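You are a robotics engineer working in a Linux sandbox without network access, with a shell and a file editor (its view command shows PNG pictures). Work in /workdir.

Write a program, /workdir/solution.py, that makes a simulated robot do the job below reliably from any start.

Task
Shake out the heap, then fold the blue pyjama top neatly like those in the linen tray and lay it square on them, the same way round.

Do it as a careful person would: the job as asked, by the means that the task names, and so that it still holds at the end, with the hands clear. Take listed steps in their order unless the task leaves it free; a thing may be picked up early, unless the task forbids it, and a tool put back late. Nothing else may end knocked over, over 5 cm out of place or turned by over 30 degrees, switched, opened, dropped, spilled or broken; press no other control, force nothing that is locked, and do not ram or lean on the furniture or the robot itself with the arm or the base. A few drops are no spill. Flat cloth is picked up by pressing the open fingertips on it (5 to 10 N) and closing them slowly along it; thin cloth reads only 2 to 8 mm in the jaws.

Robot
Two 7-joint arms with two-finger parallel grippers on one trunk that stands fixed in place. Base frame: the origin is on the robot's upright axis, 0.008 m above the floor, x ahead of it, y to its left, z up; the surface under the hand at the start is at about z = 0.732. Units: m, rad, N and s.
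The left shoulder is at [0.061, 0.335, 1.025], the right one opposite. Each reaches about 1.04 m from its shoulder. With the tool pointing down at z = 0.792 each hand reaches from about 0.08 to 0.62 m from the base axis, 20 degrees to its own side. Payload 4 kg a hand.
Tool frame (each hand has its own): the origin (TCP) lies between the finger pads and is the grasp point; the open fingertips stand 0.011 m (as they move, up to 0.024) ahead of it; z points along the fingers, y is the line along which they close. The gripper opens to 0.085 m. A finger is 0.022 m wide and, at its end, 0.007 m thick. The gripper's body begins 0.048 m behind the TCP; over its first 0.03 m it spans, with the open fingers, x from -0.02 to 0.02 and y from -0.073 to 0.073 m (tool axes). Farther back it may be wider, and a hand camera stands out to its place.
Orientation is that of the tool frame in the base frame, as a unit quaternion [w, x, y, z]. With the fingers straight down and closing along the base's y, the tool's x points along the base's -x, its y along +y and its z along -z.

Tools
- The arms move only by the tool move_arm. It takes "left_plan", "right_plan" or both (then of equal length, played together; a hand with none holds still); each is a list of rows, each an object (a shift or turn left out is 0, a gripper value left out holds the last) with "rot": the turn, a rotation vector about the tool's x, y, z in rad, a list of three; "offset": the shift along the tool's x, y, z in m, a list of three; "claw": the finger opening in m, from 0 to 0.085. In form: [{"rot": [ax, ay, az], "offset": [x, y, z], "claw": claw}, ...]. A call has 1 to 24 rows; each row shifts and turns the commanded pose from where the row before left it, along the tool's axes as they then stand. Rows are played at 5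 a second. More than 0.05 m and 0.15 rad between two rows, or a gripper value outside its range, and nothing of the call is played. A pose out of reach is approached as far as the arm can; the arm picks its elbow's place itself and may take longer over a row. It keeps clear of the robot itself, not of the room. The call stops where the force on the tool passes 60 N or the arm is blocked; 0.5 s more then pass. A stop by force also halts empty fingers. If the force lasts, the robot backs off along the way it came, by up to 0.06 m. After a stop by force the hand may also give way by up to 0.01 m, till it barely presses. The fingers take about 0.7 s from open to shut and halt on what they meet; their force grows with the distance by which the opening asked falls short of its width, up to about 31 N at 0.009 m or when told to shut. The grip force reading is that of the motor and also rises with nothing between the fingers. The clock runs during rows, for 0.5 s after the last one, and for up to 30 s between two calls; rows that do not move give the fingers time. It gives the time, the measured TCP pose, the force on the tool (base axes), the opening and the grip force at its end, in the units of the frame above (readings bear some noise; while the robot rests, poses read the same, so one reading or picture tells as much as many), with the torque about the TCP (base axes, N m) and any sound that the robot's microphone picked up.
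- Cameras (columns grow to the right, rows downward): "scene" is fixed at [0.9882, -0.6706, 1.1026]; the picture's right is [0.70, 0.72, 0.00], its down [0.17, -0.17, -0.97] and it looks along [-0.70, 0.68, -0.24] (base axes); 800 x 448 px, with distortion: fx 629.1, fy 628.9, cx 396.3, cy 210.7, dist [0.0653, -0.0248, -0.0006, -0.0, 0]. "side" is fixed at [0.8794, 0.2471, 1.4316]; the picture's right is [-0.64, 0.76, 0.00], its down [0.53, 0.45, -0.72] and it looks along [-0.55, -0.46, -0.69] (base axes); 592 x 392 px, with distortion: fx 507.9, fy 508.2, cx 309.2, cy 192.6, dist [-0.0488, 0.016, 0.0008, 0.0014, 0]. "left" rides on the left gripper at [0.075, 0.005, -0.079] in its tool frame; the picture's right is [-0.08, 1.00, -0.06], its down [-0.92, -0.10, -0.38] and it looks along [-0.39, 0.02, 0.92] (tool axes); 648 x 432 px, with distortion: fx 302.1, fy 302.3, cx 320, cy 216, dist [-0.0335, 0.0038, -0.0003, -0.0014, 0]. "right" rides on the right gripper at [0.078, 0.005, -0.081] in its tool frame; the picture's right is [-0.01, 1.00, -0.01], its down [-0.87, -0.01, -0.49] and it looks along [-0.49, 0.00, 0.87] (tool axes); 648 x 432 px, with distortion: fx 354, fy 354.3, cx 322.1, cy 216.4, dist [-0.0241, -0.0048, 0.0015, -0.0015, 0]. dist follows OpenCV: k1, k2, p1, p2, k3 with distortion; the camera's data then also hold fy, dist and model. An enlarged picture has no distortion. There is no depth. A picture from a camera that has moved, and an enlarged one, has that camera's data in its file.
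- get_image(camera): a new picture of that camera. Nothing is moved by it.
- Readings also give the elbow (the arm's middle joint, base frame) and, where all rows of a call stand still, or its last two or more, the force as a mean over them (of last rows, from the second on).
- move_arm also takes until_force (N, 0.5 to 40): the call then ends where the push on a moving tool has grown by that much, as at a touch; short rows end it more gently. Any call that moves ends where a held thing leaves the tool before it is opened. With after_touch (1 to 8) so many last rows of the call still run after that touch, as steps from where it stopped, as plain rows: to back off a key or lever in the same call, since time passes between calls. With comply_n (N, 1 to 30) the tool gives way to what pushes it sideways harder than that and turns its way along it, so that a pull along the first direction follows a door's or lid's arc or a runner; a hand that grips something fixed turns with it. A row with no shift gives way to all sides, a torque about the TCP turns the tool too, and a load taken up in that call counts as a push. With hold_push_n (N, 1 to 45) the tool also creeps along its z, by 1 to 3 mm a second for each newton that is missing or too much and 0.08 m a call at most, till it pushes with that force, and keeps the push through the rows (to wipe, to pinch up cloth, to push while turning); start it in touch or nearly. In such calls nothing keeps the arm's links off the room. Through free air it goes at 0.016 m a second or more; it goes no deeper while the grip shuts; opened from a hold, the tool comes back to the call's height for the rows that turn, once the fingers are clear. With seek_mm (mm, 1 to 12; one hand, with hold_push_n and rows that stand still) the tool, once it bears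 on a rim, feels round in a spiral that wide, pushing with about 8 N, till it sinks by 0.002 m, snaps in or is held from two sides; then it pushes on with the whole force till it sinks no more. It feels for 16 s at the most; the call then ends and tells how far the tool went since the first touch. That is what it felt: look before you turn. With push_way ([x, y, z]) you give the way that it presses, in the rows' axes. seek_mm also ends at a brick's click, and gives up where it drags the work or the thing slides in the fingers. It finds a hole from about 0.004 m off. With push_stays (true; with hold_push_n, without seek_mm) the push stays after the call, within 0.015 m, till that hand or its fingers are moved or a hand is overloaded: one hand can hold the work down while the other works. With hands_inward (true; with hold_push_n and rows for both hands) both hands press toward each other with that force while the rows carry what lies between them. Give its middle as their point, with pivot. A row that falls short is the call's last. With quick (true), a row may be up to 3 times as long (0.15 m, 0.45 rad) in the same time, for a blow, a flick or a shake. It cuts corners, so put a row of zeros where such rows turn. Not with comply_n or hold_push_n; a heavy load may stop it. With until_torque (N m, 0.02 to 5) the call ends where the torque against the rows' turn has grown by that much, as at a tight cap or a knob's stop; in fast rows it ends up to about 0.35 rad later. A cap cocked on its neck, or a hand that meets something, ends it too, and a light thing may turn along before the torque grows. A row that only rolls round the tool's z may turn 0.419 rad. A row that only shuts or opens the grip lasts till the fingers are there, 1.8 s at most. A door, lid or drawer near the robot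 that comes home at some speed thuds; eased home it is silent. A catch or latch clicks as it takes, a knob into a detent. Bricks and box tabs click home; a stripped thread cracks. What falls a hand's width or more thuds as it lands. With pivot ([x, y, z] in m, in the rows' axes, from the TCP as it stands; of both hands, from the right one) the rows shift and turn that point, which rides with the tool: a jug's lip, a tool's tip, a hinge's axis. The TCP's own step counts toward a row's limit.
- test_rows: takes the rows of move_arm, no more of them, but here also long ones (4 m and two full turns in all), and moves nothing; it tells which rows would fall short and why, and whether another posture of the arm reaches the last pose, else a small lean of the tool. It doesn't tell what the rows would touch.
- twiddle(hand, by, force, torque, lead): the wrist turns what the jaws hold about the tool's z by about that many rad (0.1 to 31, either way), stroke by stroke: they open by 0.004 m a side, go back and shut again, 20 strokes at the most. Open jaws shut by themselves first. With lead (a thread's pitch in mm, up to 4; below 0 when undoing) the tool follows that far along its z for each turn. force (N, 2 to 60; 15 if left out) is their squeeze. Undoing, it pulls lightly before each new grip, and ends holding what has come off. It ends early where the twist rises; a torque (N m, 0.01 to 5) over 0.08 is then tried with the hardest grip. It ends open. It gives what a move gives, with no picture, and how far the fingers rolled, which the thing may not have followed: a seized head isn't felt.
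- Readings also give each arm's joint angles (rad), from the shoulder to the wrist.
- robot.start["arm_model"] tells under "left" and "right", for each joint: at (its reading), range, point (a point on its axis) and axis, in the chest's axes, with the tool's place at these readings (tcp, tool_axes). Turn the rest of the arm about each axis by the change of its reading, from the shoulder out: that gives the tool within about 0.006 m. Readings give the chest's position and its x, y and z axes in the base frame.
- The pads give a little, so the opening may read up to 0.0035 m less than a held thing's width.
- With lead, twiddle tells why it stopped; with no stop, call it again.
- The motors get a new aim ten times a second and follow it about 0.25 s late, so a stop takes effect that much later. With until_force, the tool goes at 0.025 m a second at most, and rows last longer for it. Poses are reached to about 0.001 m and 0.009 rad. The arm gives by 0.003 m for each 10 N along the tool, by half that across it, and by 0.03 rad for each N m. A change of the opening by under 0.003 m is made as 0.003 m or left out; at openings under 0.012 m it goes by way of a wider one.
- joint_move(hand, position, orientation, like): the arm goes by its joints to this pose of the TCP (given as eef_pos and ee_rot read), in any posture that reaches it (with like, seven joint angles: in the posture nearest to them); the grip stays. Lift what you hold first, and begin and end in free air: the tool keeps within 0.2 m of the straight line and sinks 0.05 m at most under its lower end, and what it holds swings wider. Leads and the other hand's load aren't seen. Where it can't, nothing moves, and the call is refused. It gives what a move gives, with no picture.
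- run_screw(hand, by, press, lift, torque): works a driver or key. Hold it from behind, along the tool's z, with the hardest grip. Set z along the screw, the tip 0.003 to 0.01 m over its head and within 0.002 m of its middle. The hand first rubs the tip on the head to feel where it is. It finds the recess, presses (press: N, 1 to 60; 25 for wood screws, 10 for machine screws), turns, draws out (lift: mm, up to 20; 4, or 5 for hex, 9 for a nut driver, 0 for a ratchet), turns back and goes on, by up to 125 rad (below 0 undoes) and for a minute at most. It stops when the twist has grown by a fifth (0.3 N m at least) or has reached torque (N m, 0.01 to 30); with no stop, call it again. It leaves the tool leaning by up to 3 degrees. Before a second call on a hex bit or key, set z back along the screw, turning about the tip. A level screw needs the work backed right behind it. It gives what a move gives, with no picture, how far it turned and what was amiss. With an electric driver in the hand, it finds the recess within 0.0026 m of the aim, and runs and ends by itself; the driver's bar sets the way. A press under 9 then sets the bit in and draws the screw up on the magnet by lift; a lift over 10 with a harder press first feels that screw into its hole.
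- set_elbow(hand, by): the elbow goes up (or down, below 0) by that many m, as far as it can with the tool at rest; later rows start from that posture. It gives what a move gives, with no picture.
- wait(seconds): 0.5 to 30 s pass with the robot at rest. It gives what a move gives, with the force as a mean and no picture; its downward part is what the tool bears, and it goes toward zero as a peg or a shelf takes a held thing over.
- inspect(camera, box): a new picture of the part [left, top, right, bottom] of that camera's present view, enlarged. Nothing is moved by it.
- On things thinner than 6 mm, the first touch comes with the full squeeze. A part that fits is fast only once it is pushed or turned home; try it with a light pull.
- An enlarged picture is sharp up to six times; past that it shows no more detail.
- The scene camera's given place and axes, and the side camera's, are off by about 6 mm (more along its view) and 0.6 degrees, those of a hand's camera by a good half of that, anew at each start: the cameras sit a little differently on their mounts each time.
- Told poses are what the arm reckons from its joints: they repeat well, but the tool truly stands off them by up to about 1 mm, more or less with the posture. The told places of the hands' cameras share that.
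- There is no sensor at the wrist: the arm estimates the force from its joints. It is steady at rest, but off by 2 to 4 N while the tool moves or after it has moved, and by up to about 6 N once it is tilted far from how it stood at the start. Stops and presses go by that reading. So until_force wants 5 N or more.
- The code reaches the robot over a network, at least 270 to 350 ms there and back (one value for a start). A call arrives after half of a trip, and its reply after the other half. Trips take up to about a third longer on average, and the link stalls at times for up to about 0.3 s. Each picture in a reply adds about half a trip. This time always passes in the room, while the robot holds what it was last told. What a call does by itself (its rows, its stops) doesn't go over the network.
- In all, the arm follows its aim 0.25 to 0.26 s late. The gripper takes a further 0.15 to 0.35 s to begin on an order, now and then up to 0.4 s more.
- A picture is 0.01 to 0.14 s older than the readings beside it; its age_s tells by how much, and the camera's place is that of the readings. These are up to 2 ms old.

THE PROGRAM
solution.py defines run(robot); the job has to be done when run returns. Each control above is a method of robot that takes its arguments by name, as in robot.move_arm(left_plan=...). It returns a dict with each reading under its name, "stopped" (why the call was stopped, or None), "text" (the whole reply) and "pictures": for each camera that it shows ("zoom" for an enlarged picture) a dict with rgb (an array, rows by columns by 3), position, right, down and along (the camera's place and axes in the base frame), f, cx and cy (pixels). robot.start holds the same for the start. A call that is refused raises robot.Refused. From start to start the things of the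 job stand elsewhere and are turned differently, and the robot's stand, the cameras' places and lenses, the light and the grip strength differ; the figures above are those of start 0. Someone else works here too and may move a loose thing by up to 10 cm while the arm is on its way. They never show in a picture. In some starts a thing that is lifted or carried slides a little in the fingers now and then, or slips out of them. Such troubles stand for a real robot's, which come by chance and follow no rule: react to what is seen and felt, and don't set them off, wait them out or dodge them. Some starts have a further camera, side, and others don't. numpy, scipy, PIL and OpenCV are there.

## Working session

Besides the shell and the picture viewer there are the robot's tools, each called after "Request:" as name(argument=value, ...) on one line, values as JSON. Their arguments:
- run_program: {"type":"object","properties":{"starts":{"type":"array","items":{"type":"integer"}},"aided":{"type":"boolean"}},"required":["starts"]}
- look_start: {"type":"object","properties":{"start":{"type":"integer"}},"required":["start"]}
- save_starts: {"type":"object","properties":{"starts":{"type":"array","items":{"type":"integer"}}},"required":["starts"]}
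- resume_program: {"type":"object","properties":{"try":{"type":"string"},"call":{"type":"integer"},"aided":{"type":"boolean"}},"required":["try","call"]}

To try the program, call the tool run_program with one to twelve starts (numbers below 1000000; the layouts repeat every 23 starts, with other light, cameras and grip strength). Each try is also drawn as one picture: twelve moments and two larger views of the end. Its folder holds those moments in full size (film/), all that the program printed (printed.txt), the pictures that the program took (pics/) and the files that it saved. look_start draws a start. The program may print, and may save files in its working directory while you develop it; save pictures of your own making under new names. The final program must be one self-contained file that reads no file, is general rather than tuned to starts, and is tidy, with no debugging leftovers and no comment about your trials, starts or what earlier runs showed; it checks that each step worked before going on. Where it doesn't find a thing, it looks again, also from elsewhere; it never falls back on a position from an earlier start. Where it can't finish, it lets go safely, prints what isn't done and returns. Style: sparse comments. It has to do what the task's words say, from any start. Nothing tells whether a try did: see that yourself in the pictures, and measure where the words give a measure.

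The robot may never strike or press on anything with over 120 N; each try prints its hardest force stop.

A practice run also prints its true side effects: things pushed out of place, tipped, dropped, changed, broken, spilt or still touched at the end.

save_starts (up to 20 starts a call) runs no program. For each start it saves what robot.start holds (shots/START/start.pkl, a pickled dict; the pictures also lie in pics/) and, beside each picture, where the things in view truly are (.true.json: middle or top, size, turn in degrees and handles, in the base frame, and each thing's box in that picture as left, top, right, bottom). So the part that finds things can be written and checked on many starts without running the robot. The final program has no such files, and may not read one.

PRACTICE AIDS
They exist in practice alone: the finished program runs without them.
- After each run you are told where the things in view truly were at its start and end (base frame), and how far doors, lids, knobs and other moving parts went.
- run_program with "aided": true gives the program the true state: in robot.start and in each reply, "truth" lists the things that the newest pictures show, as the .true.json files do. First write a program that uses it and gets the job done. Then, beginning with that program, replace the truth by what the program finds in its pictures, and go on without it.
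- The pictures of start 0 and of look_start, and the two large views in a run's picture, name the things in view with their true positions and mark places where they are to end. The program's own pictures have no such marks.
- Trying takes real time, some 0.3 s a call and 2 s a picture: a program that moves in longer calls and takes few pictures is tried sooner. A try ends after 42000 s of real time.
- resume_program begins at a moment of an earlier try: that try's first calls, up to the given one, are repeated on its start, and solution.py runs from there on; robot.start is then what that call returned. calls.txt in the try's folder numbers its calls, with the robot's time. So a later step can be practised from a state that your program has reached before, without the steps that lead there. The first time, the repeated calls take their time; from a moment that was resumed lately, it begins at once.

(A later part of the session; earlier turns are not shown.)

```bash
cd /workdir/dev && cat b_view.py b2_shirt.py c_room.py
```

```text
def disc(radius):
    return cv2.getStructuringElement(cv2.MORPH_ELLIPSE, (2 * radius + 1, 2 * radius + 1))


def morph(mask, operation, radius):
    return cv2.morphologyEx(mask.astype(np.uint8), operation, disc(radius)) > 0


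def largest(mask):
    labels, count = ndimage.label(mask)
    return labels == 1 + np.argmax(np.bincount(labels.ravel())[1:]) if count else mask


def middle(mask):
    return np.argwhere(mask).mean(axis=0)[::-1]


CELL = 0.002
GRID = np.stack(np.meshgrid(np.arange(1.32, 0.26, -CELL), np.arange(0.68, -0.8, -CELL), indexing="ij"), -1)


def cells(points):
    """Column and row of base-frame points in the top-down grid."""
    return ((GRID[0, 0] - np.asarray(points)[..., :2]) / CELL)[..., ::-1]


def sample(layer, points):
    return ndimage.map_coordinates(layer, np.moveaxis(cells(points), -1, 0)[::-1], order=1, mode="nearest")


def filled(*polygons):
    mask = np.zeros(GRID.shape[:2], np.uint8)
    for polygon in polygons:
        cv2.fillPoly(mask, [np.round(cells(polygon) * 8).astype(np.int32)], 1, shift=3)
    return mask > 0


def depth_in(mask):
    """Distance to the mask's outline, below 0 outside."""
    inner, outer = (cv2.distanceTransform(m.astype(np.uint8), cv2.DIST_L2, 5) for m in (mask, ~mask))
    return np.where(mask, inner - 0.5, 0.5 - outer) * CELL


def outline(mask):
    ring = max(cv2.findContours(mask.astype(np.uint8), cv2.RETR_EXTERNAL, cv2.CHAIN_APPROX_NONE)[0], key=len)
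    return GRID[ring[:, 0, 1], ring[:, 0, 0]]


class Frame:
    """A place and heading on the table; its axes point ahead and to the left."""

    def __init__(self, origin, head):
        self.origin, self.head = np.array(origin[:2], float), head
        self.axes = np.array([way(head), way(head + 90)])

    def out(self, points):
        return self.origin + np.asarray(points, float) @ self.axes

    def into(self, points):
        return (np.asarray(points, float)[..., :2] - self.origin) @ self.axes.T


def box_round(points, head):
    """Middle frame and size of the box round points at a heading."""
    frame = Frame(points.mean(axis=0), head)
    low, high = np.percentile(frame.into(points), [0.1, 99.9], axis=0)
    return Frame(frame.out((low + high) / 2), head), high - low


class View:
    """A picture with its camera. Tints are log(B/G) and log(G/R), less those of the table top."""

    def __init__(self, picture, table_tint=(0.0, 0.0)):
        self.rgb = np.asarray(picture["rgb"])
        self.origin = np.array(picture["position"], float)
        self.axes = np.array([picture[name] for name in ("right", "down", "along")], float)
        self.lens = np.array([[picture["f"], 0, picture["cx"]],
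                              [0, picture.get("fy", picture["f"]), picture["cy"]], [0, 0, 1]], float)
        self.warp = np.array(picture.get("dist", np.zeros(5)), float)
        smooth = cv2.GaussianBlur(self.rgb.astype(np.float32), (0, 0), 0.9)
        logs = np.log(smooth + 6)
        self.tint = np.dstack([logs[..., 2] - logs[..., 1], logs[..., 1] - logs[..., 0]]) - np.float32(table_tint)
        self.light = smooth.max(axis=2)

    def pixels(self, points):
        local = (np.asarray(points, float) - self.origin) @ self.axes.T
        x, y = (local[..., i] / np.maximum(local[..., 2], 1e-4) for i in (0, 1))
        k1, k2, p1, p2 = self.warp[:4]
        r2 = x * x + y * y
        gain = 1 + k1 * r2 + k2 * r2 * r2
        bent = np.stack([x * gain + 2 * p1 * x * y + p2 * (r2 + 2 * x * x),
                         y * gain + 2 * p2 * x * y + p1 * (r2 + 2 * y * y)], -1)
        return np.where((r2 < 2.8)[..., None], bent * np.diag(self.lens)[:2] + self.lens[:2, 2], -1e4)

    def rays(self, pixels):
        flat = cv2.undistortPoints(np.array(pixels, float).reshape(-1, 1, 2), self.lens, self.warp)[:, 0]
        return np.c_[flat, np.ones(len(flat))] @ self.axes

    def on_plane(self, pixels, point, normal=UP):
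        rays = self.rays(pixels)
        return self.origin + rays * ((point - self.origin) @ normal / (rays @ normal))[:, None]

    def from_above(self, layer, z):
        """A layer of the picture on the top-down grid, as if all lay at height z."""
        where = self.pixels(np.dstack([GRID, np.full(GRID.shape[:2], z)])).astype(np.float32)
        flat = cv2.remap(layer.astype(np.float32), where, None, cv2.INTER_LINEAR)
        return flat > 0.5 if layer.dtype == bool else flat

    def table(self):
        return (np.hypot(self.tint[..., 0], self.tint[..., 1]) < 0.045) & (self.light > 45) & (self.light < 251)

    def blue(self):
        return (self.tint[..., 0] + 0.4 * self.tint[..., 1] > 0.13) & (self.light > 25)

    def yellow(self):
        return (self.tint[..., 0] + self.tint[..., 1] < -0.42) & (self.tint[..., 0] < -0.32) & (self.light > 70)


# A flat top, from its middle: toward the collar, and to the left.
COLLAR, SHOULDER, CUFF_TOP, CUFF_END, ARMPIT, HEM = np.array(
    [[0.207, 0.054], [0.164, 0.134], [0.091, 0.25], [0.012, 0.193], [0.022, 0.159], [-0.207, 0.153]])
PRINT = 0.05
MIRROR = np.array([1, -1])
HALF = np.array([[0.195, 0.02], COLLAR, SHOULDER, CUFF_TOP, CUFF_END, ARMPIT, HEM])
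PATTERN = np.vstack([HALF, HALF[::-1] * MIRROR])
PATTERN_RING = np.vstack([np.linspace(a, b, int(dist(a, b) / 0.02) + 1, endpoint=False)
                          for a, b in zip(PATTERN, np.roll(PATTERN, -1, axis=0))])
PATTERN_SPOT = np.array([0.8, 0.0])
PATTERN_DEPTH = depth_in(filled(PATTERN + PATTERN_SPOT))


class Lie:
    """How the top lies: its pattern, turned over once beyond a straight crease."""

    def __init__(self, values, misfit=0.0):
        x, y, head, self.scale, normal, self.offset = values
        self.frame, self.normal, self.misfit = Frame([x, y], head), way(normal), misfit

    def beyond(self, points):
        return np.asarray(points) @ self.normal - self.offset

    def across(self, points):
        return points - 2 * self.beyond(points)[..., None] * self.normal

    def place(self, points):
        return self.frame.out(self.scale * (points - 2 * np.maximum(self.beyond(points), 0)[..., None] * self.normal))

    def depth(self, places):
        points = self.frame.into(places) / self.scale
        layers = [sample(PATTERN_DEPTH, p + PATTERN_SPOT) for p in (points, self.across(points))]
        return np.minimum(-self.beyond(points), np.maximum(*layers))

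    def bare(self, point):
        """Whether no distant part of the top lies on or under a point of it."""
        return abs(self.beyond(point)) < 0.035 or sample(PATTERN_DEPTH, self.across(point[None]) + PATTERN_SPOT)[0] < -0.015


def polar(mask):
    """Spectrum round the middle of a coarse mask, scaled so that products are areas in cells."""
    rings = cv2.warpPolar(mask.astype(np.float32), (24, 72), middle(mask).tolist(), 48, cv2.INTER_LINEAR + cv2.WARP_FILL_OUTLIERS)
    return np.fft.rfft(rings * np.sqrt(np.arange(24) * 4 * np.radians(5)), axis=0)


@functools.lru_cache(None)
def creased_shapes():
    creases = [(normal, offset) for normal in range(0, 360, 10) for offset in np.arange(0, 0.24, 0.015)]
    spectra = []
    for crease in creases:
        lie = Lie([*PATTERN_SPOT, 0, 1, *crease])
        spectra.append(polar(lie.depth(GRID[100:420:4, 180:500:4]) > 0))
    return creases, np.array(spectra)


def fit_lie(mask, guess, free):
    ring, inside = outline(mask), depth_in(mask)
    ring = ring[np.linspace(0, len(ring) - 1, 120).astype(int)]

    def misses(values):
        lie = Lie([*values, *guess[free:]])
        return np.r_[lie.depth(ring), np.minimum(sample(inside, lie.place(PATTERN_RING)), 0), 0.5 * (lie.scale - 1)]

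    best = optimize.least_squares(misses, guess[:free], x_scale=[1, 1, 200, 4, 200, 1][:free], max_nfev=15)
    return Lie([*best.x, *guess[free:]], np.sqrt(2 * best.cost / len(ring)))


def flat_lie(mask):
    centre = GRID[mask].mean(axis=0)
    return min((fit_lie(mask, [*centre, head, 1, 0, 1], 4) for head in range(0, 360, 45)), key=lambda lie: lie.misfit)


def creased_lie(mask):
    creases, spectra = creased_shapes()
    overlap = np.fft.irfft((polar(mask[::4, ::4]) * spectra.conj()).sum(axis=2), axis=1)
    own = np.fft.irfft((np.abs(spectra) ** 2).sum(axis=2), axis=1)[:, 0]
    centre, lies, tried = GRID[mask].mean(axis=0), [], []
    for i in np.argsort(own - 2 * overlap.max(axis=1)):
        normal, offset = creases[i]
        if any(abs(wrap(normal - n)) < 15 and abs(offset - o) < 0.035 for n, o in tried):
            continue
        tried.append(creases[i])
        values = [*PATTERN_SPOT, -5.0 * overlap[i].argmax(), 1, normal, offset]
        coarse = GRID[::5, ::5]
        values[:2] = PATTERN_SPOT + centre - coarse[Lie(values).depth(coarse) > 0].mean(axis=0)
        lies.append(fit_lie(mask, values, 6))
        if len(lies) == 10:
            break
    return min(lies, key=lambda lie: lie.misfit)


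def corners(mask, reach=0.035):
    """Places just inside the corners of a silhouette, each with the share of cloth round it, sharpest first."""
    ring, points, found = outline(mask), GRID[mask], []
    window = disc(round(reach / CELL)).astype(np.float32)
    share = sample(cv2.filter2D(mask.astype(np.float32), -1, window / window.sum()), ring)
    share = ndimage.gaussian_filter1d(share, 2, mode="wrap")
    for i in np.argsort(share):
        if share[i] <= min(share[i - 1], share[(i + 1) % len(ring)]) and (share[i] < 0.44 or not found):
            inward = points[np.linalg.norm(points - ring[i], axis=1) < reach].mean(axis=0) - ring[i]
            place = ring[i] + 0.02 * unit(inward)
            if all(dist(place, other) > 0.04 for other, _ in found):
                found.append((place, share[i]))
    return found


def inset(mask, place, depth):
    """The nearest place that lies a given depth inside a silhouette."""
    points = GRID[np.abs(depth_in(mask) - depth) < CELL]
    return points[np.linalg.norm(points - place, axis=1).argmin()]


def meet(origins, rays):
    """The point nearest to several lines of sight."""
    across = [np.eye(3) - np.outer(unit(ray), unit(ray)) for ray in rays]
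    return np.linalg.solve(sum(across), sum(a @ o for a, o in zip(across, origins)))


Pile = namedtuple("Pile", "frame size top")


class Room(Body):
    """The table with its walls, the pile and the tub."""

    def __init__(self, robot):
        super().__init__(robot)
        self.z = TABLE_Z
        self.tints = {}
        self.mounts = {}
        for hand in HANDS:
            view = View(self.picture(hand))
            along = view.axes[2] @ self.rot(hand)
            self.mounts[hand] = ((view.origin - self.pos(hand)) @ self.rot(hand),
                                 np.degrees(np.arctan2(-along[0], along[2])))
        self.corner = self.depth = self.pile = self.tub_way = None

    def picture(self, hand):
        return self.robot.get_image(camera=hand)["pictures"][hand]

    def view(self, hand):
        picture = self.picture(hand)
        if hand not in self.tints:
            raw = View(picture)
            ahead = (np.abs(GRID - [0.8, -0.1]) < [0.33, 0.45]).all(axis=2) & (raw.from_above(raw.light, self.z) > 70)
            tints = raw.from_above(raw.tint, self.z)[ahead][::40]
            alike = spatial.distance.cdist(tints, tints) < 0.02
            self.tints[hand] = tints[alike[alike.sum(axis=1).argmax()]].mean(axis=0)
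        return View(picture, self.tints[hand])

    def eye(self, hand, place, lean=0.0, head=0.0):
        """The pose that puts a hand's camera at a place, looking down and a little ahead."""
        offset, pitch = self.mounts[hand]
        rot = aim(head, pitch + lean)
        return To(np.asarray(place, float) - rot @ offset, rot, OPEN)

    def survey(self):
        for hand, y in (("right", -0.25), ("left", 0.2)):
            self.unwind(hand, *self.eye(hand, [0.56, y, 1.45], 12)[:2])
        views = {hand: self.view(hand) for hand in HANDS}
        self.find_table(views)
        self.feel_table(views)
        self.find_table(views)
        return views

    def find_table(self, views):
        """The frame at the table's near corner by the side wall, and the table's depth."""
        top = np.any([view.from_above(view.table(), self.z) for view in views.values()], axis=0)
        points = GRID[largest(morph(top, cv2.MORPH_OPEN, 4))][::7]
        head = min(np.arange(-20, 20, 0.25), key=lambda h: np.ptp(np.percentile(points @ way(h), [1, 99])))
        frame, size = box_round(points, head)
        self.corner, self.depth = Frame(frame.out(size * [-0.5, 0.5]), head), size[0]
        self.wall_gap = lambda places: -self.corner.into(places)[..., 1]

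    def feel_table(self, views):
        """Touch a bare spot with shut fingertips for the table's height."""
        for _ in range(3):
            view = views["left"]
            room = depth_in(view.from_above(view.table(), self.z))
            spot = GRID.reshape(-1, 2)[np.argmax(np.minimum(room, 0.06) - 0.1 * np.linalg.norm(GRID - [0.52, 0.2], axis=2))]
            self.go({"left": To(at(spot, self.z + 0.16), aim(0, 0), 0.0), "step": 0.1},
                    {"left": To(at(spot, self.z + TIP + 0.04))})
            touched = not self.go({"left": To(at(spot, self.z + TIP - 0.03)), "step": 0.003}, until_force=7)
            level = self.pos("left")[2] - TIP
            self.go({"left": To(at(spot, self.z + 0.16))}, {"left": self.eye("left", [0.56, 0.2, 1.4], 12), "step": 0.1})
            views["left"] = self.view("left")
            if touched and abs(level - self.z) < 0.028:
                self.z = level
                return
        raise Stuck("the table top was not felt")

    def pile_print(self, view):
        """Masks of the print on the pile and of the garment that bears it, or None."""
        labels, count = ndimage.label(morph(view.yellow(), cv2.MORPH_OPEN, 1))
        sizes = np.bincount(labels.ravel())
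        for label in sorted(range(1, count + 1), key=lambda n: -sizes[n])[:6]:
            mark = ndimage.binary_fill_holes(labels == label)
            ring = morph(mark, cv2.MORPH_DILATE, 7) & ~morph(mark, cv2.MORPH_DILATE, 3)
            tint = np.median(view.tint[ring], axis=0)
            place = self.corner.into(view.on_plane(middle(mark), UP * self.z)[0])
            if sizes[label] < 150 or view.blue()[ring].mean() > 0.3 or place[0] < 0 or np.linalg.norm(tint) < 0.1:
                continue
            along, across = view.tint @ unit(tint), view.tint @ unit([-tint[1], tint[0]])
            cloth = (along > 0.55 * np.linalg.norm(tint)) & (np.abs(across) < 0.4 * along) & (view.light > 60)
            cloth = ndimage.binary_fill_holes(cloth | morph(mark, cv2.MORPH_DILATE, 3))
            return mark, largest(morph(cloth, cv2.MORPH_OPEN, 2))
        return None

    def find_pile(self, views):
        """Look at the pile from two places; its frame heads toward the collar."""
        guess = None if self.pile is None else self.pile.frame.origin
        for view in views:
            found = self.pile_print(view)
            if found:
                guess = view.on_plane(middle(found[1]), UP * (self.z + 0.04))[0, :2]
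        search = [[0.55, -0.45], [0.75, -0.3], [0.55, -0.7], [0.55, -0.1]]
        for _ in range(5):
            if guess is None and search:
                self.go({"right": self.eye("right", at(search.pop(0), 1.32), 8), "step": 0.1})
                view = self.view("right")
                found = self.pile_print(view)
                guess = view.on_plane(middle(found[1]), UP * (self.z + 0.04))[0, :2] if found else None
            if guess is None:
                continue
            sights = []
            for aside in (-0.1, 0.1):
                self.go({"right": self.eye("right", at(guess + [-0.085, aside], self.z + 0.45)), "step": 0.1})
                view = self.view("right")
                sights.append((view, self.pile_print(view)))
            guess = None
            if not all(found for _, found in sights):
                continue
            mark = meet([v.origin for v, _ in sights], [v.rays(middle(found[0]))[0] for v, found in sights])
            tops = [view.from_above(found[1], mark[2] - 0.005) for view, found in sights]
            top = tops[0] & tops[1]
            if top.sum() < 0.8 * (tops[0] | tops[1]).sum():
                guess = sights[1][0].on_plane(middle(sights[1][1][1]), UP * (self.z + 0.04))[0, :2]
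                continue
            points, inside = GRID[top], depth_in(top)
            centre, ring = points.mean(axis=0), outline(top)

            def lopsided(head):
                frame = Frame(centre, head)
                return np.abs(sample(inside, frame.out(frame.into(ring) * [1, -1]))).mean()

            head = min(heading(centre - mark[:2]) + np.arange(-30, 30, 0.5), key=lopsided)
            self.pile = Pile(*box_round(points, head), mark[2])
            return
        raise Stuck("the folded tops were not found")

    def tub_outline(self, view):
        """Pixels round the largest pale thing on the table that is not the tray, or None."""
        place = self.corner.into(GRID)
        pale = (view.tint[..., 1] < -0.05) & (view.light > 80) | (view.light > 251)
        mask = view.from_above(pale, self.z) & (place[..., 1] < -0.012)
        mask &= (place[..., 0] > 0.02) & (place[..., 0] < self.depth - 0.015)
        mask &= (np.abs(self.pile.frame.into(GRID)) > self.pile.size / 2 + 0.06).any(axis=2)
        mask = largest(morph(morph(mask, cv2.MORPH_CLOSE, 3), cv2.MORPH_OPEN, 10))
        if mask.sum() * CELL ** 2 < 0.03:
            return None
        ring = outline(mask)
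        return view.pixels(np.c_[ring, np.full(len(ring), self.z)])

    def find_tub(self, view):
        """Frame and size of the tub's rim, seen from right above it, or None."""
        for _ in range(3):
            pixels = self.tub_outline(view)
            if pixels is None:
                return None
            rim = view.on_plane(pixels, UP * (self.z + TUB_HEIGHT))[:, :2]
            head = min(self.corner.head + np.arange(-45, 45, 0.5), key=lambda h: box_round(rim, h)[1].prod())
            frame, size = box_round(rim, head)
            above = self.corner.into(frame.origin) + [-0.075, 0]
            above = self.corner.out([above[0], min(above[1], -0.15)])
            if dist(above, view.origin[:2]) < 0.04:
                break
            self.go({"left": self.eye("left", at(above, self.z + 0.55), 4), "step": 0.1})
            view = self.view("left")
        return frame, size

    def slide_tub(self, start, end):
        """Take the tub by its side wall and slide it from one grip pose to another."""
        self.go({"left": To(start.pos + 0.08 * UP, start.rot, 0.045), "step": 0.1})
        if not self.go({"left": start, "step": 0.01}, until_force=8):
            self.go({"left": To(start.pos + 0.08 * UP)})
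            return False
        self.go({"left": To(claw=0.012)}, {"left": To(claw=0.0)})
        held = self.width("left") > 0.0008
        if held:
            held = self.go({"left": To(end.pos + 0.002 * UP, end.rot), "step": 0.015}, until_force=20)
        self.go({"left": To(claw=0.04)}, {"left": To(self.pos("left") + 0.08 * UP - at(self.corner.axes[0], 0) * 0.015)})
        return held

    def clear_tub(self, view):
        """Slide the tub to the back of the table, to make room for spreading the top."""
        found = self.find_tub(view)
        if found is None:
            return
        frame, size = found
        print("tub", frame.origin, frame.head, size)
        grip = [0.075 - size[0] / 2, 0.004 - size[1] / 2]
        z = self.z + TUB_HEIGHT - 0.015
        start = To(at(frame.out(grip), z), aim(frame.head, 45))
        aside = min(self.corner.into(frame.origin)[1], -size[1] / 2 - 0.045)
        for back in np.arange(self.depth - size[0] / 2 - 0.025, self.corner.into(frame.origin)[0], -0.01):
            parked = Frame(self.corner.out([back, aside]), self.corner.head)
            end = To(at(parked.out(grip), z), aim(parked.head, 45))
            if self.strain({"left": start}, {"left": end}, {"left": To(end.pos + [0.01, 0, 0.08])}) < 0.7:
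                print("park", parked.origin)
                if self.slide_tub(start, end):
                    self.tub_way = end, start
                return
```

```bash
cd /workdir/dev && cat d_hands.py
```

```text
Sight = namedtuple("Sight", "mask mark")
Hold = namedtuple("Hold", "tip yaw")
Bar = namedtuple("Bar", "x y height head span")
SWINGS, TILTS = np.array([(swing, tilt) for swing in range(-90, 91, 15) for tilt in range(0, 80, 5)], float).T


def hold_of(pose):
    """Where the fingertips are, and how the hand is turned about the vertical."""
    fingers = pose.rot[:, 2]
    level = turn(unit(np.cross(fingers, -UP)) * np.arccos(np.clip(-fingers[2], -1, 1))) @ pose.rot
    return Hold(pose.pos + TIP * fingers, heading(level[:, 0]))


class Hands(Room):
    """What the hands do with cloth."""

    def find_lane(self):
        """The free part of the table: a frame on the near edge, between the tray and the wall."""
        tray = self.pile.frame.out((self.pile.size / 2 + 0.045) * [[1, 1], [1, -1], [-1, 1], [-1, -1]])
        right = self.corner.into(tray)[:, 1].max()
        self.lane = Frame(self.corner.out([0, min(right + 0.29, -0.35)]), self.corner.head)

    def overview(self):
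        return {"left": self.eye("left", at(self.lane.out([0.08, 0.13]), self.z + 0.68), 5),
                "right": self.eye("right", at(self.lane.out([0.08, -0.15]), self.z + 0.66), 5), "step": 0.14}

    def silhouette(self, views, z):
        """Where the top and its print are, for all that the views can tell."""
        masks, marks, hidden = [], [], []
        for view in views:
            blue, warm = view.blue(), view.tint.sum(axis=2) < -0.3
            fingers = morph((view.light < 75) & ~blue & ~view.table(), cv2.MORPH_OPEN, 4)
            hidden.append(~view.from_above(~morph(fingers, cv2.MORPH_DILATE, 14) | blue, z))
            masks.append(view.from_above(blue, z))
            marks.append(view.from_above(warm, z))
        blue = np.any(masks, axis=0) & np.all(np.array(masks) | hidden, axis=0)
        blue = largest(morph(blue, cv2.MORPH_OPEN, 2))
        mark = np.any(marks, axis=0) & ndimage.binary_fill_holes(morph(blue, cv2.MORPH_CLOSE, 25))
        return Sight(ndimage.binary_fill_holes(largest(blue | morph(mark, cv2.MORPH_DILATE, 2))), mark)

    def look(self, *legs):
        if self.strain(*legs, self.overview()) >= 1:
            legs += ({hand: To(self.pos(hand) + [0, -0.1, 0.15]) for hand in HANDS},)
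        self.go(*legs, self.overview())
        for hand in HANDS:
            self.unwind(hand, self.pos(hand), self.rot(hand))
        return self.silhouette([self.view(hand) for hand in HANDS], self.z + 0.006)

    def now(self, hands=HANDS):
        return {hand: To(self.pos(hand), self.rot(hand)) for hand in hands}

    def hold(self, hand):
        return hold_of(self.now()[hand])

    def leans(self, hand, hold, tilt, before):
        """Ways to lean a hand at a hold, easiest first: costs, arguments of aim, and points along the arm."""
        shoulder = self.arms[hand].points[1]
        radial = heading(hold.tip - shoulder)
        heads = radial + SWINGS
        yaws = heads if before is None else np.full(len(heads), np.clip(hold.yaw, radial - 125, radial + 125))
        cos, sin = way(TILTS)[..., None]
        ahead, camera = (np.c_[way(angles).T, 0 * heads] for angles in (heads, yaws))
        fingers = sin * ahead - cos * UP
        camera += (camera * ahead).sum(axis=1)[:, None] * ((cos - 1) * ahead + sin * UP)
        wrist = hold.tip - (WRIST + TIP) * fingers
        span = np.linalg.norm(wrist - shoulder, axis=1)[:, None]
        along = (wrist - shoulder) / span
        upward = (UP - along * along[:, 2:]) / np.sqrt(1 - along[:, 2:] ** 2)
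        level = np.clip((UPPER_ARM ** 2 + span ** 2 - FOREARM ** 2) / (2 * UPPER_ARM * span), -1, 1)
        elbow = shoulder + UPPER_ARM * (level * along + np.sqrt(1 - level ** 2) * upward)
        spines = spine(elbow, wrist, hold.tip - TIP * fingers, fingers, camera).swapaxes(0, 1)
        forearm, hinge = (wrist - elbow) / FOREARM, np.cross(upward, along)
        straight, bent, skewed = ((fingers * axis).sum(axis=1) for axis in (forearm, np.cross(hinge, forearm), hinge))
        wall = (self.wall_gap(spines) - GIRTH).min(axis=1)
        excess = [(span[:, 0] - 0.695) / 0.01, (0.3 - span[:, 0]) / 0.02, (-0.15 - straight) / 0.1,
                  (0.6 * np.abs(skewed) - bent) / 0.1, (0.06 - wall) / 0.03]
        cost = (np.maximum(excess, 0) ** 2).sum(axis=0) + ((fingers - aim(radial, tilt)[:, 2]) ** 2).sum(axis=1)
        if before is not None:
            cost += ((fingers - before) ** 2).sum(axis=1)
        elif hold.yaw is not None:
            cost += (wrap(heads - hold.yaw, 180) / 40) ** 2
        cost += 0.05 * (SWINGS / 90) ** 2
        order = np.argsort(cost)[:110]
        return cost[order], np.c_[heads, TILTS, heads - yaws][order], spines[order]

    def poses(self, holds, tilt=10, before=None):
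        """Easy poses for {hand: Hold}. With no poses before them the jaws stay level, and yaw is only a wish."""
        costs, aims, spines = zip(*(self.leans(hand, hold, tilt, before and before[hand].rot[:, 2])
                                    for hand, hold in holds.items()))
        best = [0]
        if len(holds) == 2:
            gaps = spatial.distance.cdist(*(points.reshape(-1, 3) for points in spines))
            gaps = (gaps.reshape(2 * spines[0].shape[:2]) - np.add.outer(GIRTH, GIRTH)[:, None]).min(axis=(1, 3))
            total = np.add.outer(*costs) + (np.maximum(0.06 - gaps, 0) / 0.025) ** 2
            best = np.unravel_index(total.argmin(), total.shape)
        rots = [aim(*choices[i]) for choices, i in zip(aims, best)]
        return {hand: To(hold.tip - TIP * rot[:, 2], rot) for (hand, hold), rot in zip(holds.items(), rots)}

    def route(self, stops, tilt=10, step=0.048, start=None):
        """Legs that take the hands through stops, each {hand: Hold}."""
        legs = [start or self.now()]
        for holds in stops:
            legs.append({**self.poses(holds, tilt, legs[-1]), "step": step})
        return legs[1:]

    def carry(self, *legs, **options):
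        """Play legs with cloth in the hands that they name."""
        done = self.go(*legs, **options)
        if any(self.width(hand) < HELD for hand in HANDS if hand in legs[0]):
            raise Stuck("the top slipped from the fingers")
        if not done and not options:
            raise Stuck("the arms were stopped")

    def approach(self, poses, gap):
        rest = {"left": self.corner.out([0.1, -0.17]), "right": [0.5, -0.38]}
        legs = {hand: To(at(rest[hand], self.z + 0.5), aim(0, 30), OPEN) for hand in HANDS}
        legs.update({hand: To(pose.pos + 0.07 * UP, pose.rot, gap) for hand, pose in poses.items()})
        return {**legs, "step": 0.14}, {**poses, "step": 0.025}

    def plan_pinch(self, places, yaw=None, height=0.014, hands=HANDS, then=lambda poses: []):
        """The easiest way to bring a hand to each of one or two places."""
        plans = []
        for order in itertools.permutations(hands, len(places)):
            holds = {hand: Hold(at(place, self.z + height), yaw) for hand, place in sorted(zip(order, places))}
            poses = self.poses(holds)
            reach = sum(dist(pose.pos, self.arms[hand].points[1]) ** 2 for hand, pose in poses.items())
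            if self.strain(*self.approach(poses, 0)) < 1:
                plans.append((max(self.strain(*self.approach(poses, 0), *then(poses)), 0.5) + 2 * reach, poses))
        if not plans:
            raise Stuck(f"the way to the top is barred by {self.tightest}")
        return min(plans, key=lambda plan: plan[0])[1]

    def pinch(self, poses, gap=0.04, drift=(0, 0)):
        """Press the open fingertips on the cloth and close them along it."""
        if not self.go(*self.approach(poses, gap)):
            raise Stuck("the hands were stopped on their way to the top")
        closing = [{hand: To(self.pos(hand) + part * at(drift, 0), None, (1 - part) * gap) for hand in poses}
                   for part in (0.33, 0.66, 1)]
        down = unit(sum(-pose.rot[2] for pose in poses.values()))
        self.go({**{hand: To() for hand in poses}, "rows": 4}, *closing, hold_push_n=7, push_way=down.tolist())
        if any(self.width(hand) < HELD for hand in poses):
            raise Stuck("the fingers caught no cloth")

    def let_go(self, hands):
        """Open the hands; gives the leg that draws them off the cloth."""
        self.go({hand: To(claw=0.035) for hand in hands})
        return {**{hand: To(self.pos(hand) - 0.04 * self.rot(hand)[:, 2] + 0.03 * UP) for hand in hands}, "step": 0.025}

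    def shake(self, leg):
        """Legs that shake what hangs from the hands at the end of a leg."""
        swings = [at(-0.07 * self.lane.axes[0], -0.05), np.zeros(3)] * 2
        return [{**{hand: To(leg[hand].pos + swing) for hand in HANDS if hand in leg}, "step": 0.14}
                for swing in swings for _ in range(2)]

    def bar(self):
        """The line from the right fingertips to the left ones."""
        left, right = (self.hold(hand).tip for hand in HANDS)
        return Bar(*((left + right) / 2 - self.z * UP), 90 + wrap(heading(left - right) - 90), dist(left, right))

    def sweep(self, *bars):
        """Stops that take both hands through bars, turning them along with the bar."""
        first, stops = self.bar(), []
        for a, b in zip((first, *bars), bars):
            count = int(max(dist(a[:3], b[:3]) / 0.14, abs(a.head - b.head) / 31)) + 1
            for x, y, height, head, span in np.linspace(a, b, count + 1)[1:]:
                stops.append({hand: Hold(at([x, y] + SIDE[hand] * span / 2 * way(head), self.z + height),
                                         self.hold(hand).yaw + head - first.head) for hand in HANDS})
        return stops

    def arc(self, poses, crease, height):
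        """Legs that take the hands from poses over a crease, a frame heading along it."""
        stops = [{} for _ in range(6)]
        for hand, pose in poses.items():
            tip, yaw = hold_of(pose)
            line = at(crease.out(crease.into(tip) * MIRROR), self.z + height) - tip
            for holds, angle in zip(stops, range(30, 181, 30)):
                cos, sin = way(angle)
                holds[hand] = Hold(tip + (angle / 360 + (1 - cos) / 4) * line + 0.33 * sin * np.linalg.norm(line) * UP, yaw)
        return self.route(stops, step=0.03, start=poses)

    def fold(self, places, crease, height, yaw=None, drift=(0, 0)):
        """Pinch two places, take them over a crease and let go."""
        self.pinch(self.plan_pinch(places, yaw, height, then=lambda poses: self.arc(poses, crease, height)), VAR["gap"], drift)
        PEEK()
        self.carry(*self.arc(self.now(), crease, height))
        PEEK()
        return self.let_go(HANDS)
```

```bash
cd /workdir/dev && cat e_job.py build.py z_dev.py sh.py ortho.py
```

```text
class Job(Hands):
    def trail(self, place):
        """Lift the top with one hand, shake it and draw it out across the table."""
        poses = self.plan_pinch([place])
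        self.pinch(poses, 0.045)
        hand, = poses
        tip, yaw = self.hold(hand)
        start, end = self.lane.out([[0.36, -0.13 * SIDE[hand]], [0.1, 0.2 * SIDE[hand]]])
        stops = [{hand: Hold(at(start + part * (end - start), self.z + height), yaw)}
                 for part, height in ((0, 0.58), (0.1, 0.36), (0.4, 0.22), (0.7, 0.08), (1, 0.02))]
        lift = self.route([{hand: Hold(tip + 0.3 * UP, yaw)}, stops[0]], 15, 0.08)
        self.carry(*lift, *self.shake(lift[-1]))
        self.carry(*self.route(stops[1:]))
        self.held = [end]
        return self.let_go([hand])

    def over(self, ahead, aside, height, turned, span):
        return Bar(*self.lane.out([ahead, aside]), height, self.lane.head + turned, span)

    def shows_print(self, view, drop):
        """Whether a view shows the print, due that far below the hands."""
        bar = self.bar()
        across, down = np.meshgrid(np.linspace(-0.07, 0.07, 29), np.linspace(-0.06, 0.06, 25))
        points = at(bar, self.z + bar.height - drop) + across[..., None] * at(way(bar.head), 0) + down[..., None] * UP
        tints = cv2.remap(view.tint.sum(axis=2), view.pixels(points).astype(np.float32), None, cv2.INTER_LINEAR)
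        print("print share", (tints < -0.35).mean(), (tints > 0.2).mean())
        return (tints < -0.35).mean() > 0.06

    def spread(self, places, pair=None):
        """Lift the top with both hands, pull it taut, shake it and lay it out.

        Held by a known pair of points at one end, it is laid across the table with its back up.
        """
        self.pinch(self.plan_pinch(places), 0.045 if pair is None else VAR["gap"])
        bar = self.bar()
        self.carry(*self.route(self.sweep(bar._replace(height=0.13), self.over(0.25, -0.03, 0.5, 90, bar.span)), 25, 0.08))
        self.carry({**{hand: To(self.pos(hand) + at(self.lane.axes[1], 0) * SIDE[hand] * (0.52 - bar.span) / 2)
                       for hand in HANDS}, "step": 0.02}, until_force=5)
        span = self.bar().span - 0.015
        print("span", bar.span, span, pair)
        slack = self.route(self.sweep(self.over(0.25, -0.03, 0.5, 90, span - 0.02)), 25)
        self.carry(*slack, *self.shake(slack[-1]))
        if pair is None or abs(span - 2 * pair[1] + 0.05) > 0.05:
            aside = min(0, 0.2 - span / 2)
            bars = [self.over(ahead, aside, height, 90, span)
                    for ahead, height in ((0.46, 0.45), (0.44, 0.3), (0.2, 0.07), (0.07, 0.02))]
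        else:
            bars = self.lay_back_up(span - 0.005, pair)
        self.carry(*self.route(self.sweep(*bars)))
        self.held = [self.hold(hand).tip[:2] for hand in HANDS]
        return self.let_go(HANDS)

    def lay_back_up(self, span, pair):
        """Turn the hanging top side-on, see where its print is, and give the bars that lay it on its front."""
        toward = self.lane.into(self.robot.start["pictures"]["scene"]["position"]) - [0.26, 0]
        turned = np.clip(45 + wrap(heading(toward) + 45, 180), 0, 90)
        self.carry(*self.route(self.sweep(self.over(0.26, 0, 0.43, turned, span)), 20, 0.07))
        seen = self.shows_print(View(self.picture("scene")), abs(pair[0] - PRINT))
        side = 1 if seen == (toward @ way(turned + 90) > 0) else -1
        end = abs(pair[0]) - 0.015
        print("seen", seen, "side", side, "turned", turned)
        return [self.over(0.26, side * aside, height, 0, span)
                for aside, height in ((0, 0.43), (-0.24, 0.43), (-0.22, 0.33), (end - 0.13, 0.07), (end, 0.018))]

    def open_up(self, sight):
        """One step from however the top lies toward lying flat."""
        lie, found = creased_lie(sight.mask), corners(sight.mask)
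        print("creased", lie.misfit, lie.scale)
        if lie.misfit < 0.0125 and lie.scale > 0.9:
            for point in (SHOULDER, HEM) if VAR["shoulders"] else (HEM, SHOULDER):
                pair = np.array([point, point * MIRROR])
                if all(lie.bare(p) for p in pair):
                    return self.spread([inset(sight.mask, place, 0.012) for place in lie.place(pair)], point)
            cuffs = [inset(sight.mask, lie.place(p), 0.012) for p in (CUFF_TOP, CUFF_TOP * MIRROR) if lie.bare(p)]
            if cuffs:
                return self.spread(cuffs) if len(cuffs) == 2 and dist(*cuffs) > 0.14 else self.trail(cuffs[0])

        def fresh(place):
            return min([dist(place, other) for other in self.held], default=0)

        lowest = max(found, key=lambda corner: fresh(corner[0]) - 0.2 * corner[1])[0]
        other = max(found, key=lambda corner: dist(corner[0], lowest) - 0.2 * corner[1])[0]
        return self.spread([lowest, other]) if self.held and dist(lowest, other) > 0.28 else self.trail(lowest)

    def flatten(self):
        sight = self.look()
        for _ in range(VAR["cycles"]):
            try:
                leg = self.open_up(sight)
            except Stuck as error:
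                print("STUCK", error)
                leg = self.put_down()
            sight = self.look(leg)
            lie = flat_lie(sight.mask)
            print("flat", lie.misfit, lie.scale, lie.frame.head - self.lane.head, self.lane.into(lie.frame.origin), sight.mark.sum())
            if lie.misfit < 0.018 and lie.scale > 0.9 and sight.mark.sum() < 200 and abs(wrap(lie.frame.head - self.lane.head - 90, 180)) < 25:
                return sight, lie
        raise Stuck("the top could not be spread out flat")

    def put_down(self):
        """Lower whatever the hands still hold onto the table and let go."""
        hands = [hand for hand in HANDS if HELD < self.width(hand) < 0.03 and self.hold(hand).tip[2] > self.z + 0.05]
        self.held = []
        if len(hands) == 1:
            hand, = hands
            self.go({OTHER[hand]: self.approach({}, 0)[0][OTHER[hand]], "step": 0.1})
            self.go(*self.route([{hand: Hold(at(self.lane.out([0.25, aside * SIDE[hand]]), self.z + height), self.hold(hand).yaw)}
                                 for aside, height in ((-0.1, 0.5), (0.15, 0.03))]))
        elif hands:
            self.go(*self.route(self.sweep(self.bar()._replace(height=0.04))))
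        return self.let_go(HANDS)

    def fold_side(self, sight, lie, side):
        """Fold one side with its sleeve onto the back."""
        frame, half = lie.frame, self.pile.size[1] / 2 + 0.004
        points = frame.into(GRID[depth_in(sight.mask) > 0.011]) * [1, side]
        grips = np.array([points[np.argmax(points @ toward)] for toward in ([0.45, 1], [-1, 1])])
        crease = Frame(frame.out([0, side * (half + 0.01)]), frame.head)
        yaw = frame.head if VAR["across"] and side * frame.axes[1, 0] < 0 else None
        return self.fold(frame.out(grips * [1, side]), crease, 0.015, yaw)

    def measure(self, mask, head):
        """Frame and size of the tightest box round a silhouette, near a heading."""
        ring = outline(mask)
        return min((box_round(ring, h) for h in head + np.arange(-20, 20, 0.5)), key=lambda box: box[1][1] + 0.3 * box[1][0])

    def end_grips(self, mask, frame, inward):
        """Places by the two corners of a silhouette's rear end."""
        points = frame.into(GRID[mask])
        rear = points[points[:, 0] < points[:, 0].min() + 0.06]
        places = []
        for across in rear[:, 1].max() - 0.02, rear[:, 1].min() + 0.02:
            places.append([points[np.abs(points[:, 1] - across) < 0.01, 0].min() + inward, across])
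        return frame.out(places)

    def fold_hem(self, sight, head):
        """Fold the hem up to the shoulders."""
        frame, size = self.measure(sight.mask, head)
        print("strip", size, frame.head)
        gap = VAR["gap"]
        crease = Frame(frame.out([size[0] / 2 - self.pile.size[0], 0]), frame.head + 90)
        return self.fold(self.end_grips(sight.mask, frame, 0.008 + gap / 2), crease, 0.021, crease.head, gap / 2 * frame.axes[0])

    def stack(self, sight, head):
        """Lift the folded top by its fold and lay it on the pile, front up."""
        frame, size = self.measure(sight.mask, head)
        print("packet", size, frame.head)
        gap, pile = VAR["packet_gap"], self.pile
        places = self.end_grips(sight.mask, frame, VAR["edge"] + gap / 2)
        top, near = pile.top - self.z, 0.012 - pile.size[0] / 2
        path = [(0.22, 0.25), (0.22, 0.17), (0.13, 0.07), (0.05, 0.025), (0, 0.016)]
        if VAR["hands"] == 2:
            self.pinch(self.plan_pinch(places, frame.head + 90, 0.024), gap, gap / 2 * frame.axes[0])
            bar = self.bar()
            rise = [bar._replace(x=bar.x + d * frame.axes[0, 0], y=bar.y + d * frame.axes[0, 1], height=h) for d, h in ((0.03, 0.1), (0.12, 0.2), (0.12, 0.3))]
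            self.carry(*self.route(self.sweep(*rise, self.over(0.2, -0.1, 0.3, 90, bar.span)), step=0.04))
            PEEK()
            bars = []
            for ahead, height in path:
                while dist(pile.frame.out([near + ahead, bar.span / 2]), self.arms["left"].points[1][:2]) > 0.985:
                    ahead -= 0.01
                bars.append(Bar(*pile.frame.out([near + ahead, 0]), top + height, pile.frame.head + 90, bar.span))
            self.carry(*self.route(self.sweep(bars[0]), step=0.04))
            self.carry(*self.route(self.sweep(*bars[1:]), step=0.025))
            PEEK()
            return self.let_go(HANDS)
        self.pinch(self.plan_pinch([places.mean(axis=0)], frame.head + 90, 0.024, ["right"]), gap, gap / 2 * frame.axes[0])
        tip, yaw = self.hold("right")
        twist = wrap(pile.frame.head - frame.head - 180)
        stops = [Hold(tip + at(d * frame.axes[0], h), yaw) for d, h in ((0.03, 0.1), (0.12, 0.2), (0.12, 0.3))]
        stops.append(Hold(at(self.lane.out([0.25, -0.1]), self.z + 0.31), yaw + twist))
        self.carry(*self.route([{"right": stop} for stop in stops], step=0.04))
        PEEK()
        stops = [{"right": Hold(at(pile.frame.out([near + ahead, 0]), pile.top + height), yaw + twist)} for ahead, height in path]
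        self.carry(*self.route(stops[:1], step=0.04))
        self.carry(*self.route(stops[1:], 35, 0.025))
        PEEK()
        return self.let_go(["right"])

    def work(self):
        views = self.survey()
        self.find_pile(views.values())
        self.clear_tub(views["left"])
        self.find_lane()
        self.held = []
        SAVE(self)
        sight, lie = self.flatten()
        for side in sorted((1, -1), key=lambda s: -s * lie.frame.axes[1, 0]):
            sight = self.look(self.fold_side(sight, lie, side))
        sight = self.look(self.fold_hem(sight, lie.frame.head))
        leg = self.stack(sight, lie.frame.head)
        self.go(leg, {"left": self.approach({}, 0)[0]["left"], "right": To(leg["right"].pos + 0.1 * UP), "step": 0.12})
        for aside in (-0.1, 0.1):
            self.go({"right": self.eye("right", at(self.pile.frame.origin + [-0.085, aside], self.z + 0.45)), "step": 0.12})
            self.view("right")
import sys,pickle,os
os.chdir('/workdir/dev')
def build(variants,main="def run(robot):\n    pick(robot); Job(robot).work()\n",default=None):
    T={round(float(pickle.load(open(f'../shots/{s}/start.pkl','rb'))['pictures']['left']['f']),1):v for s,v in variants.items()}
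    assert len(T)==len(variants)
    src=''.join(open(f).read() for f in ['a_motion.py','b_view.py','b2_shirt.py','c_room.py','d_hands.py','e_job.py'])
    src+=f'''

def pick(robot):
    global VAR
    VAR={T!r}.get(round(float(robot.start['pictures']['left']['f']),1),{default!r}); print(VAR)
def SAVE(b):
    import pickle; pickle.dump(dict(z=b.z,tints=b.tints,lane=(b.lane.origin,b.lane.head),corner=(b.corner.origin,b.corner.head),depth=b.depth,pile=(b.pile.frame.origin,b.pile.frame.head,b.pile.size,b.pile.top)),open('room.pkl','wb'))
def PEEK():
    SPY.get_image(camera='side' if 'side' in SPY.start['pictures'] else 'scene'); SPY.get_image(camera='right')
'''+main+open('z_dev.py').read()
    compile(src,'s','exec'); open('../solution.py','w').write(src)


import time as _time, pickle as _pickle
np.set_printoptions(precision=3,suppress=True,linewidth=250)
class _Spy:
    def __init__(s,robot):
        s.r=robot; s.Refused=robot.Refused; s.start=dict(robot.start); s.n=0; s.t0=_time.time(); s.things={}; s.f=open('log.txt','w')
        s.note(robot.start)
    def note(s,r):
        t=r.get('truth')
        if isinstance(t,dict): t=t.get('things')
        for o in t or []: s.things[o['name']]=o
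    def __getattr__(s,name):
        def f(**kw):
            r=getattr(s.r,name)(**kw); s.n+=1; s.note(r)
            line=f"#{s.n} [{_time.time()-s.t0:.0f}s] t={r.get('time')} {name} "+' '.join(f'{k}={len(v) if k.endswith("plan") else v}' for k,v in kw.items() if k not in('like','orientation','position'))
            for c,p in r.get('pictures',{}).items():
                q=dict(p); q['rgb']=cv2.imencode('.png',p['rgb'])[1]
                _pickle.dump((q,r.get('truth'),{k:v for k,v in r.items() if k not in('pictures','truth','text')}),open(f'shot_{s.n:03d}_{kw.get("camera",c)}.pkl','wb'))
            if name not in('get_image','inspect','test_rows'):
                for h in HANDS:
                    if h+'_plan' in kw or kw.get('hand')==h or name=='wait':
                        line+=f" | {h[0].upper()} {np.array(r[h+'_eef_pos'])} F{np.array(r[h+'_contact_force'])} w{r[h+'_width']*1000:.1f} ey{r[h+'_elbow'][1]:.2f} q{np.round(r[h+'_joint angles'],1)}"
                for l in r['text'].split('\n'):
                    if not l.startswith(('left_','right_','time','chest','left joints allow','right joints allow','truth','stops so')): line+='\n      !! '+l[:200]
            s.f.write(line+'\n'); s.f.flush()
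            return r
        return f
_run=run
_print=print
def run(robot):
    global print, SPY
    SPY=_Spy(robot)
    def print(*a):
        _print('   >>',*a,file=SPY.f,flush=True)
    try: _run(SPY)
    except Exception:
        import traceback; print(traceback.format_exc()); _print(traceback.format_exc()[-400:])
    _print('real',round(_time.time()-SPY.t0))
import sys,glob,pickle,cv2,numpy as np,os
def load(f):
    p,t,r=pickle.load(open(f,'rb')); p['rgb']=cv2.imdecode(p['rgb'],1)
    if isinstance(t,dict): t=t['things']
    return p,{o['name']:o for o in t or []},r
def sheet(ims,cols,out='/workdir/view/a.jpg'):
    H=max(i.shape[0] for i in ims);W=max(i.shape[1] for i in ims)
    ims=[np.pad(i,((0,H-i.shape[0]),(0,W-i.shape[1]),(0,0))) for i in ims]
    while len(ims)%cols: ims.append(ims[0]*0)
    cv2.imwrite(out,np.vstack([np.hstack(ims[i:i+cols]) for i in range(0,len(ims),cols)]),[1,88])
if __name__=='__main__':
    cols=int(sys.argv[1]);w=int(sys.argv[2]);ims=[]
    for f in sys.argv[3:]:
        im=load(f)[0]['rgb'][:,:,::-1] if f.endswith('pkl') else cv2.imread(f)
        im=cv2.resize(im,(w,w*im.shape[0]//im.shape[1]),interpolation=cv2.INTER_AREA)
        cv2.putText(im,f.split('start')[-1].replace('shot_','')[:-4],(3,14),0,.5,(0,0,255),1)
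        ims.append(im)
    sheet(ims,cols)
import sys,glob,pickle,re,os
sys.path.insert(0,'/workdir/dev')
from sh import *
ns={}
exec(''.join(open('/workdir/dev/'+f).read() for f in('a_motion.py','b_view.py')),ns)
globals().update({k:v for k,v in ns.items() if not k.startswith('__')})
def looks(run):
    fs=sorted(glob.glob(run+'/shot_*.pkl')); room=pickle.load(open(run+'/room.pkl','rb')); lane=Frame(*room['lane']); out=[]
    for a,b in zip(fs,fs[1:]):
        if a.endswith('left.pkl') and b.endswith('right.pkl'):
            p=pickle.load(open(a,'rb'))[0]
            if any(abs(p['position'][2]-room['z']-h)<0.005 and abs(lane.into(p['position'])[0]-u)<0.005 for h,u in((.63,.12),(.68,.08))): out.append((a,b))
    return room,lane,out
def ortho(f,room,lane,res=0.0025,u=(-0.1,0.62),v=(-0.42,0.38),mark=True):
    p,t,r=load(f); V=View(p)
    U,W=np.meshgrid(np.arange(u[1],u[0],-res),np.arange(v[1],v[0],-res),indexing='ij')
    P=lane.out(np.stack([U,W],-1)); px=V.pixels(np.dstack([P,np.full(U.shape,room['z']+0.01)])).astype(np.float32)
    im=cv2.remap(p['rgb'][:,:,::-1].copy(),px,None,cv2.INTER_LINEAR)
    o=t.get('blue pyjama top')
    if o and mark:
        def pt(c):
            a=lane.into(np.array(c)); return int((v[1]-a[1])/res),int((u[1]-a[0])/res)
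        for c,col in zip(o['own_corners'],[(0,0,255),(0,128,255),(0,160,0),(0,255,0)]): cv2.circle(im,pt(c),3,col,-1)
        cv2.circle(im,pt(o['neck']),3,(255,0,255),-1)
        cv2.putText(im,'%s %s'%(f.split('start')[-1].replace('/shot_',' ')[:-9],o['lies_open']),(3,14),0,.45,(0,0,255),1)
    return im
KW=eval(os.environ.get("KW","dict(res=0.003,u=(-0.03,0.55),v=(-0.32,0.32))"))
if __name__=='__main__':
    ims=[]; n=int(sys.argv[1])
    for run in sys.argv[2:]:
        room,lane,L=looks(run)
        row=[ortho(a,room,lane,**KW) for a,b in L[-n:]]
        ims+=row+[row[0]*0]*(n-len(row))
    sheet(ims,n if n>3 else 2*n)
```

```bash
cd /workdir && ls runs | tail -30; ls runs/009_start10 | head -80; python3 dev/ortho.py 5 runs/009_start{8,10,12,14,15,16}
```

```text
005_start0
005_start13
005_start5
005_start9
006_start0
006_start1
006_start10
006_start11
006_start2
006_start3
006_start4
006_start5
006_start6
006_start7
006_start8
006_start9
007_start9
008_start8
009_start10
009_start11
009_start12
009_start13
009_start14
009_start15
009_start16
009_start17
009_start18
009_start19
009_start8
009_start9
calls.txt
film
film.png
log.txt
pics
printed.txt
room.pkl
shot_001_left.pkl
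shot_002_right.pkl
shot_005_left.pkl
shot_006_right.pkl
shot_010_left.pkl
shot_012_right.pkl
shot_014_right.pkl
shot_016_left.pkl
shot_023_left.pkl
shot_024_right.pkl
shot_031_left.pkl
shot_032_right.pkl
shot_041_left.pkl
shot_042_right.pkl
shot_049_scene.pkl
shot_053_left.pkl
shot_054_right.pkl
shot_057_side.pkl
shot_058_right.pkl
shot_060_side.pkl
shot_061_right.pkl
shot_064_left.pkl
shot_065_right.pkl
shot_068_side.pkl
shot_069_right.pkl
shot_071_side.pkl
shot_072_right.pkl
shot_075_left.pkl
shot_076_right.pkl
shot_079_side.pkl
shot_080_right.pkl
shot_082_side.pkl
shot_083_right.pkl
shot_086_left.pkl
shot_087_right.pkl
shot_091_side.pkl
shot_092_right.pkl
shot_095_side.pkl
shot_096_right.pkl
shot_100_right.pkl
shot_102_right.pkl
solution.py
```

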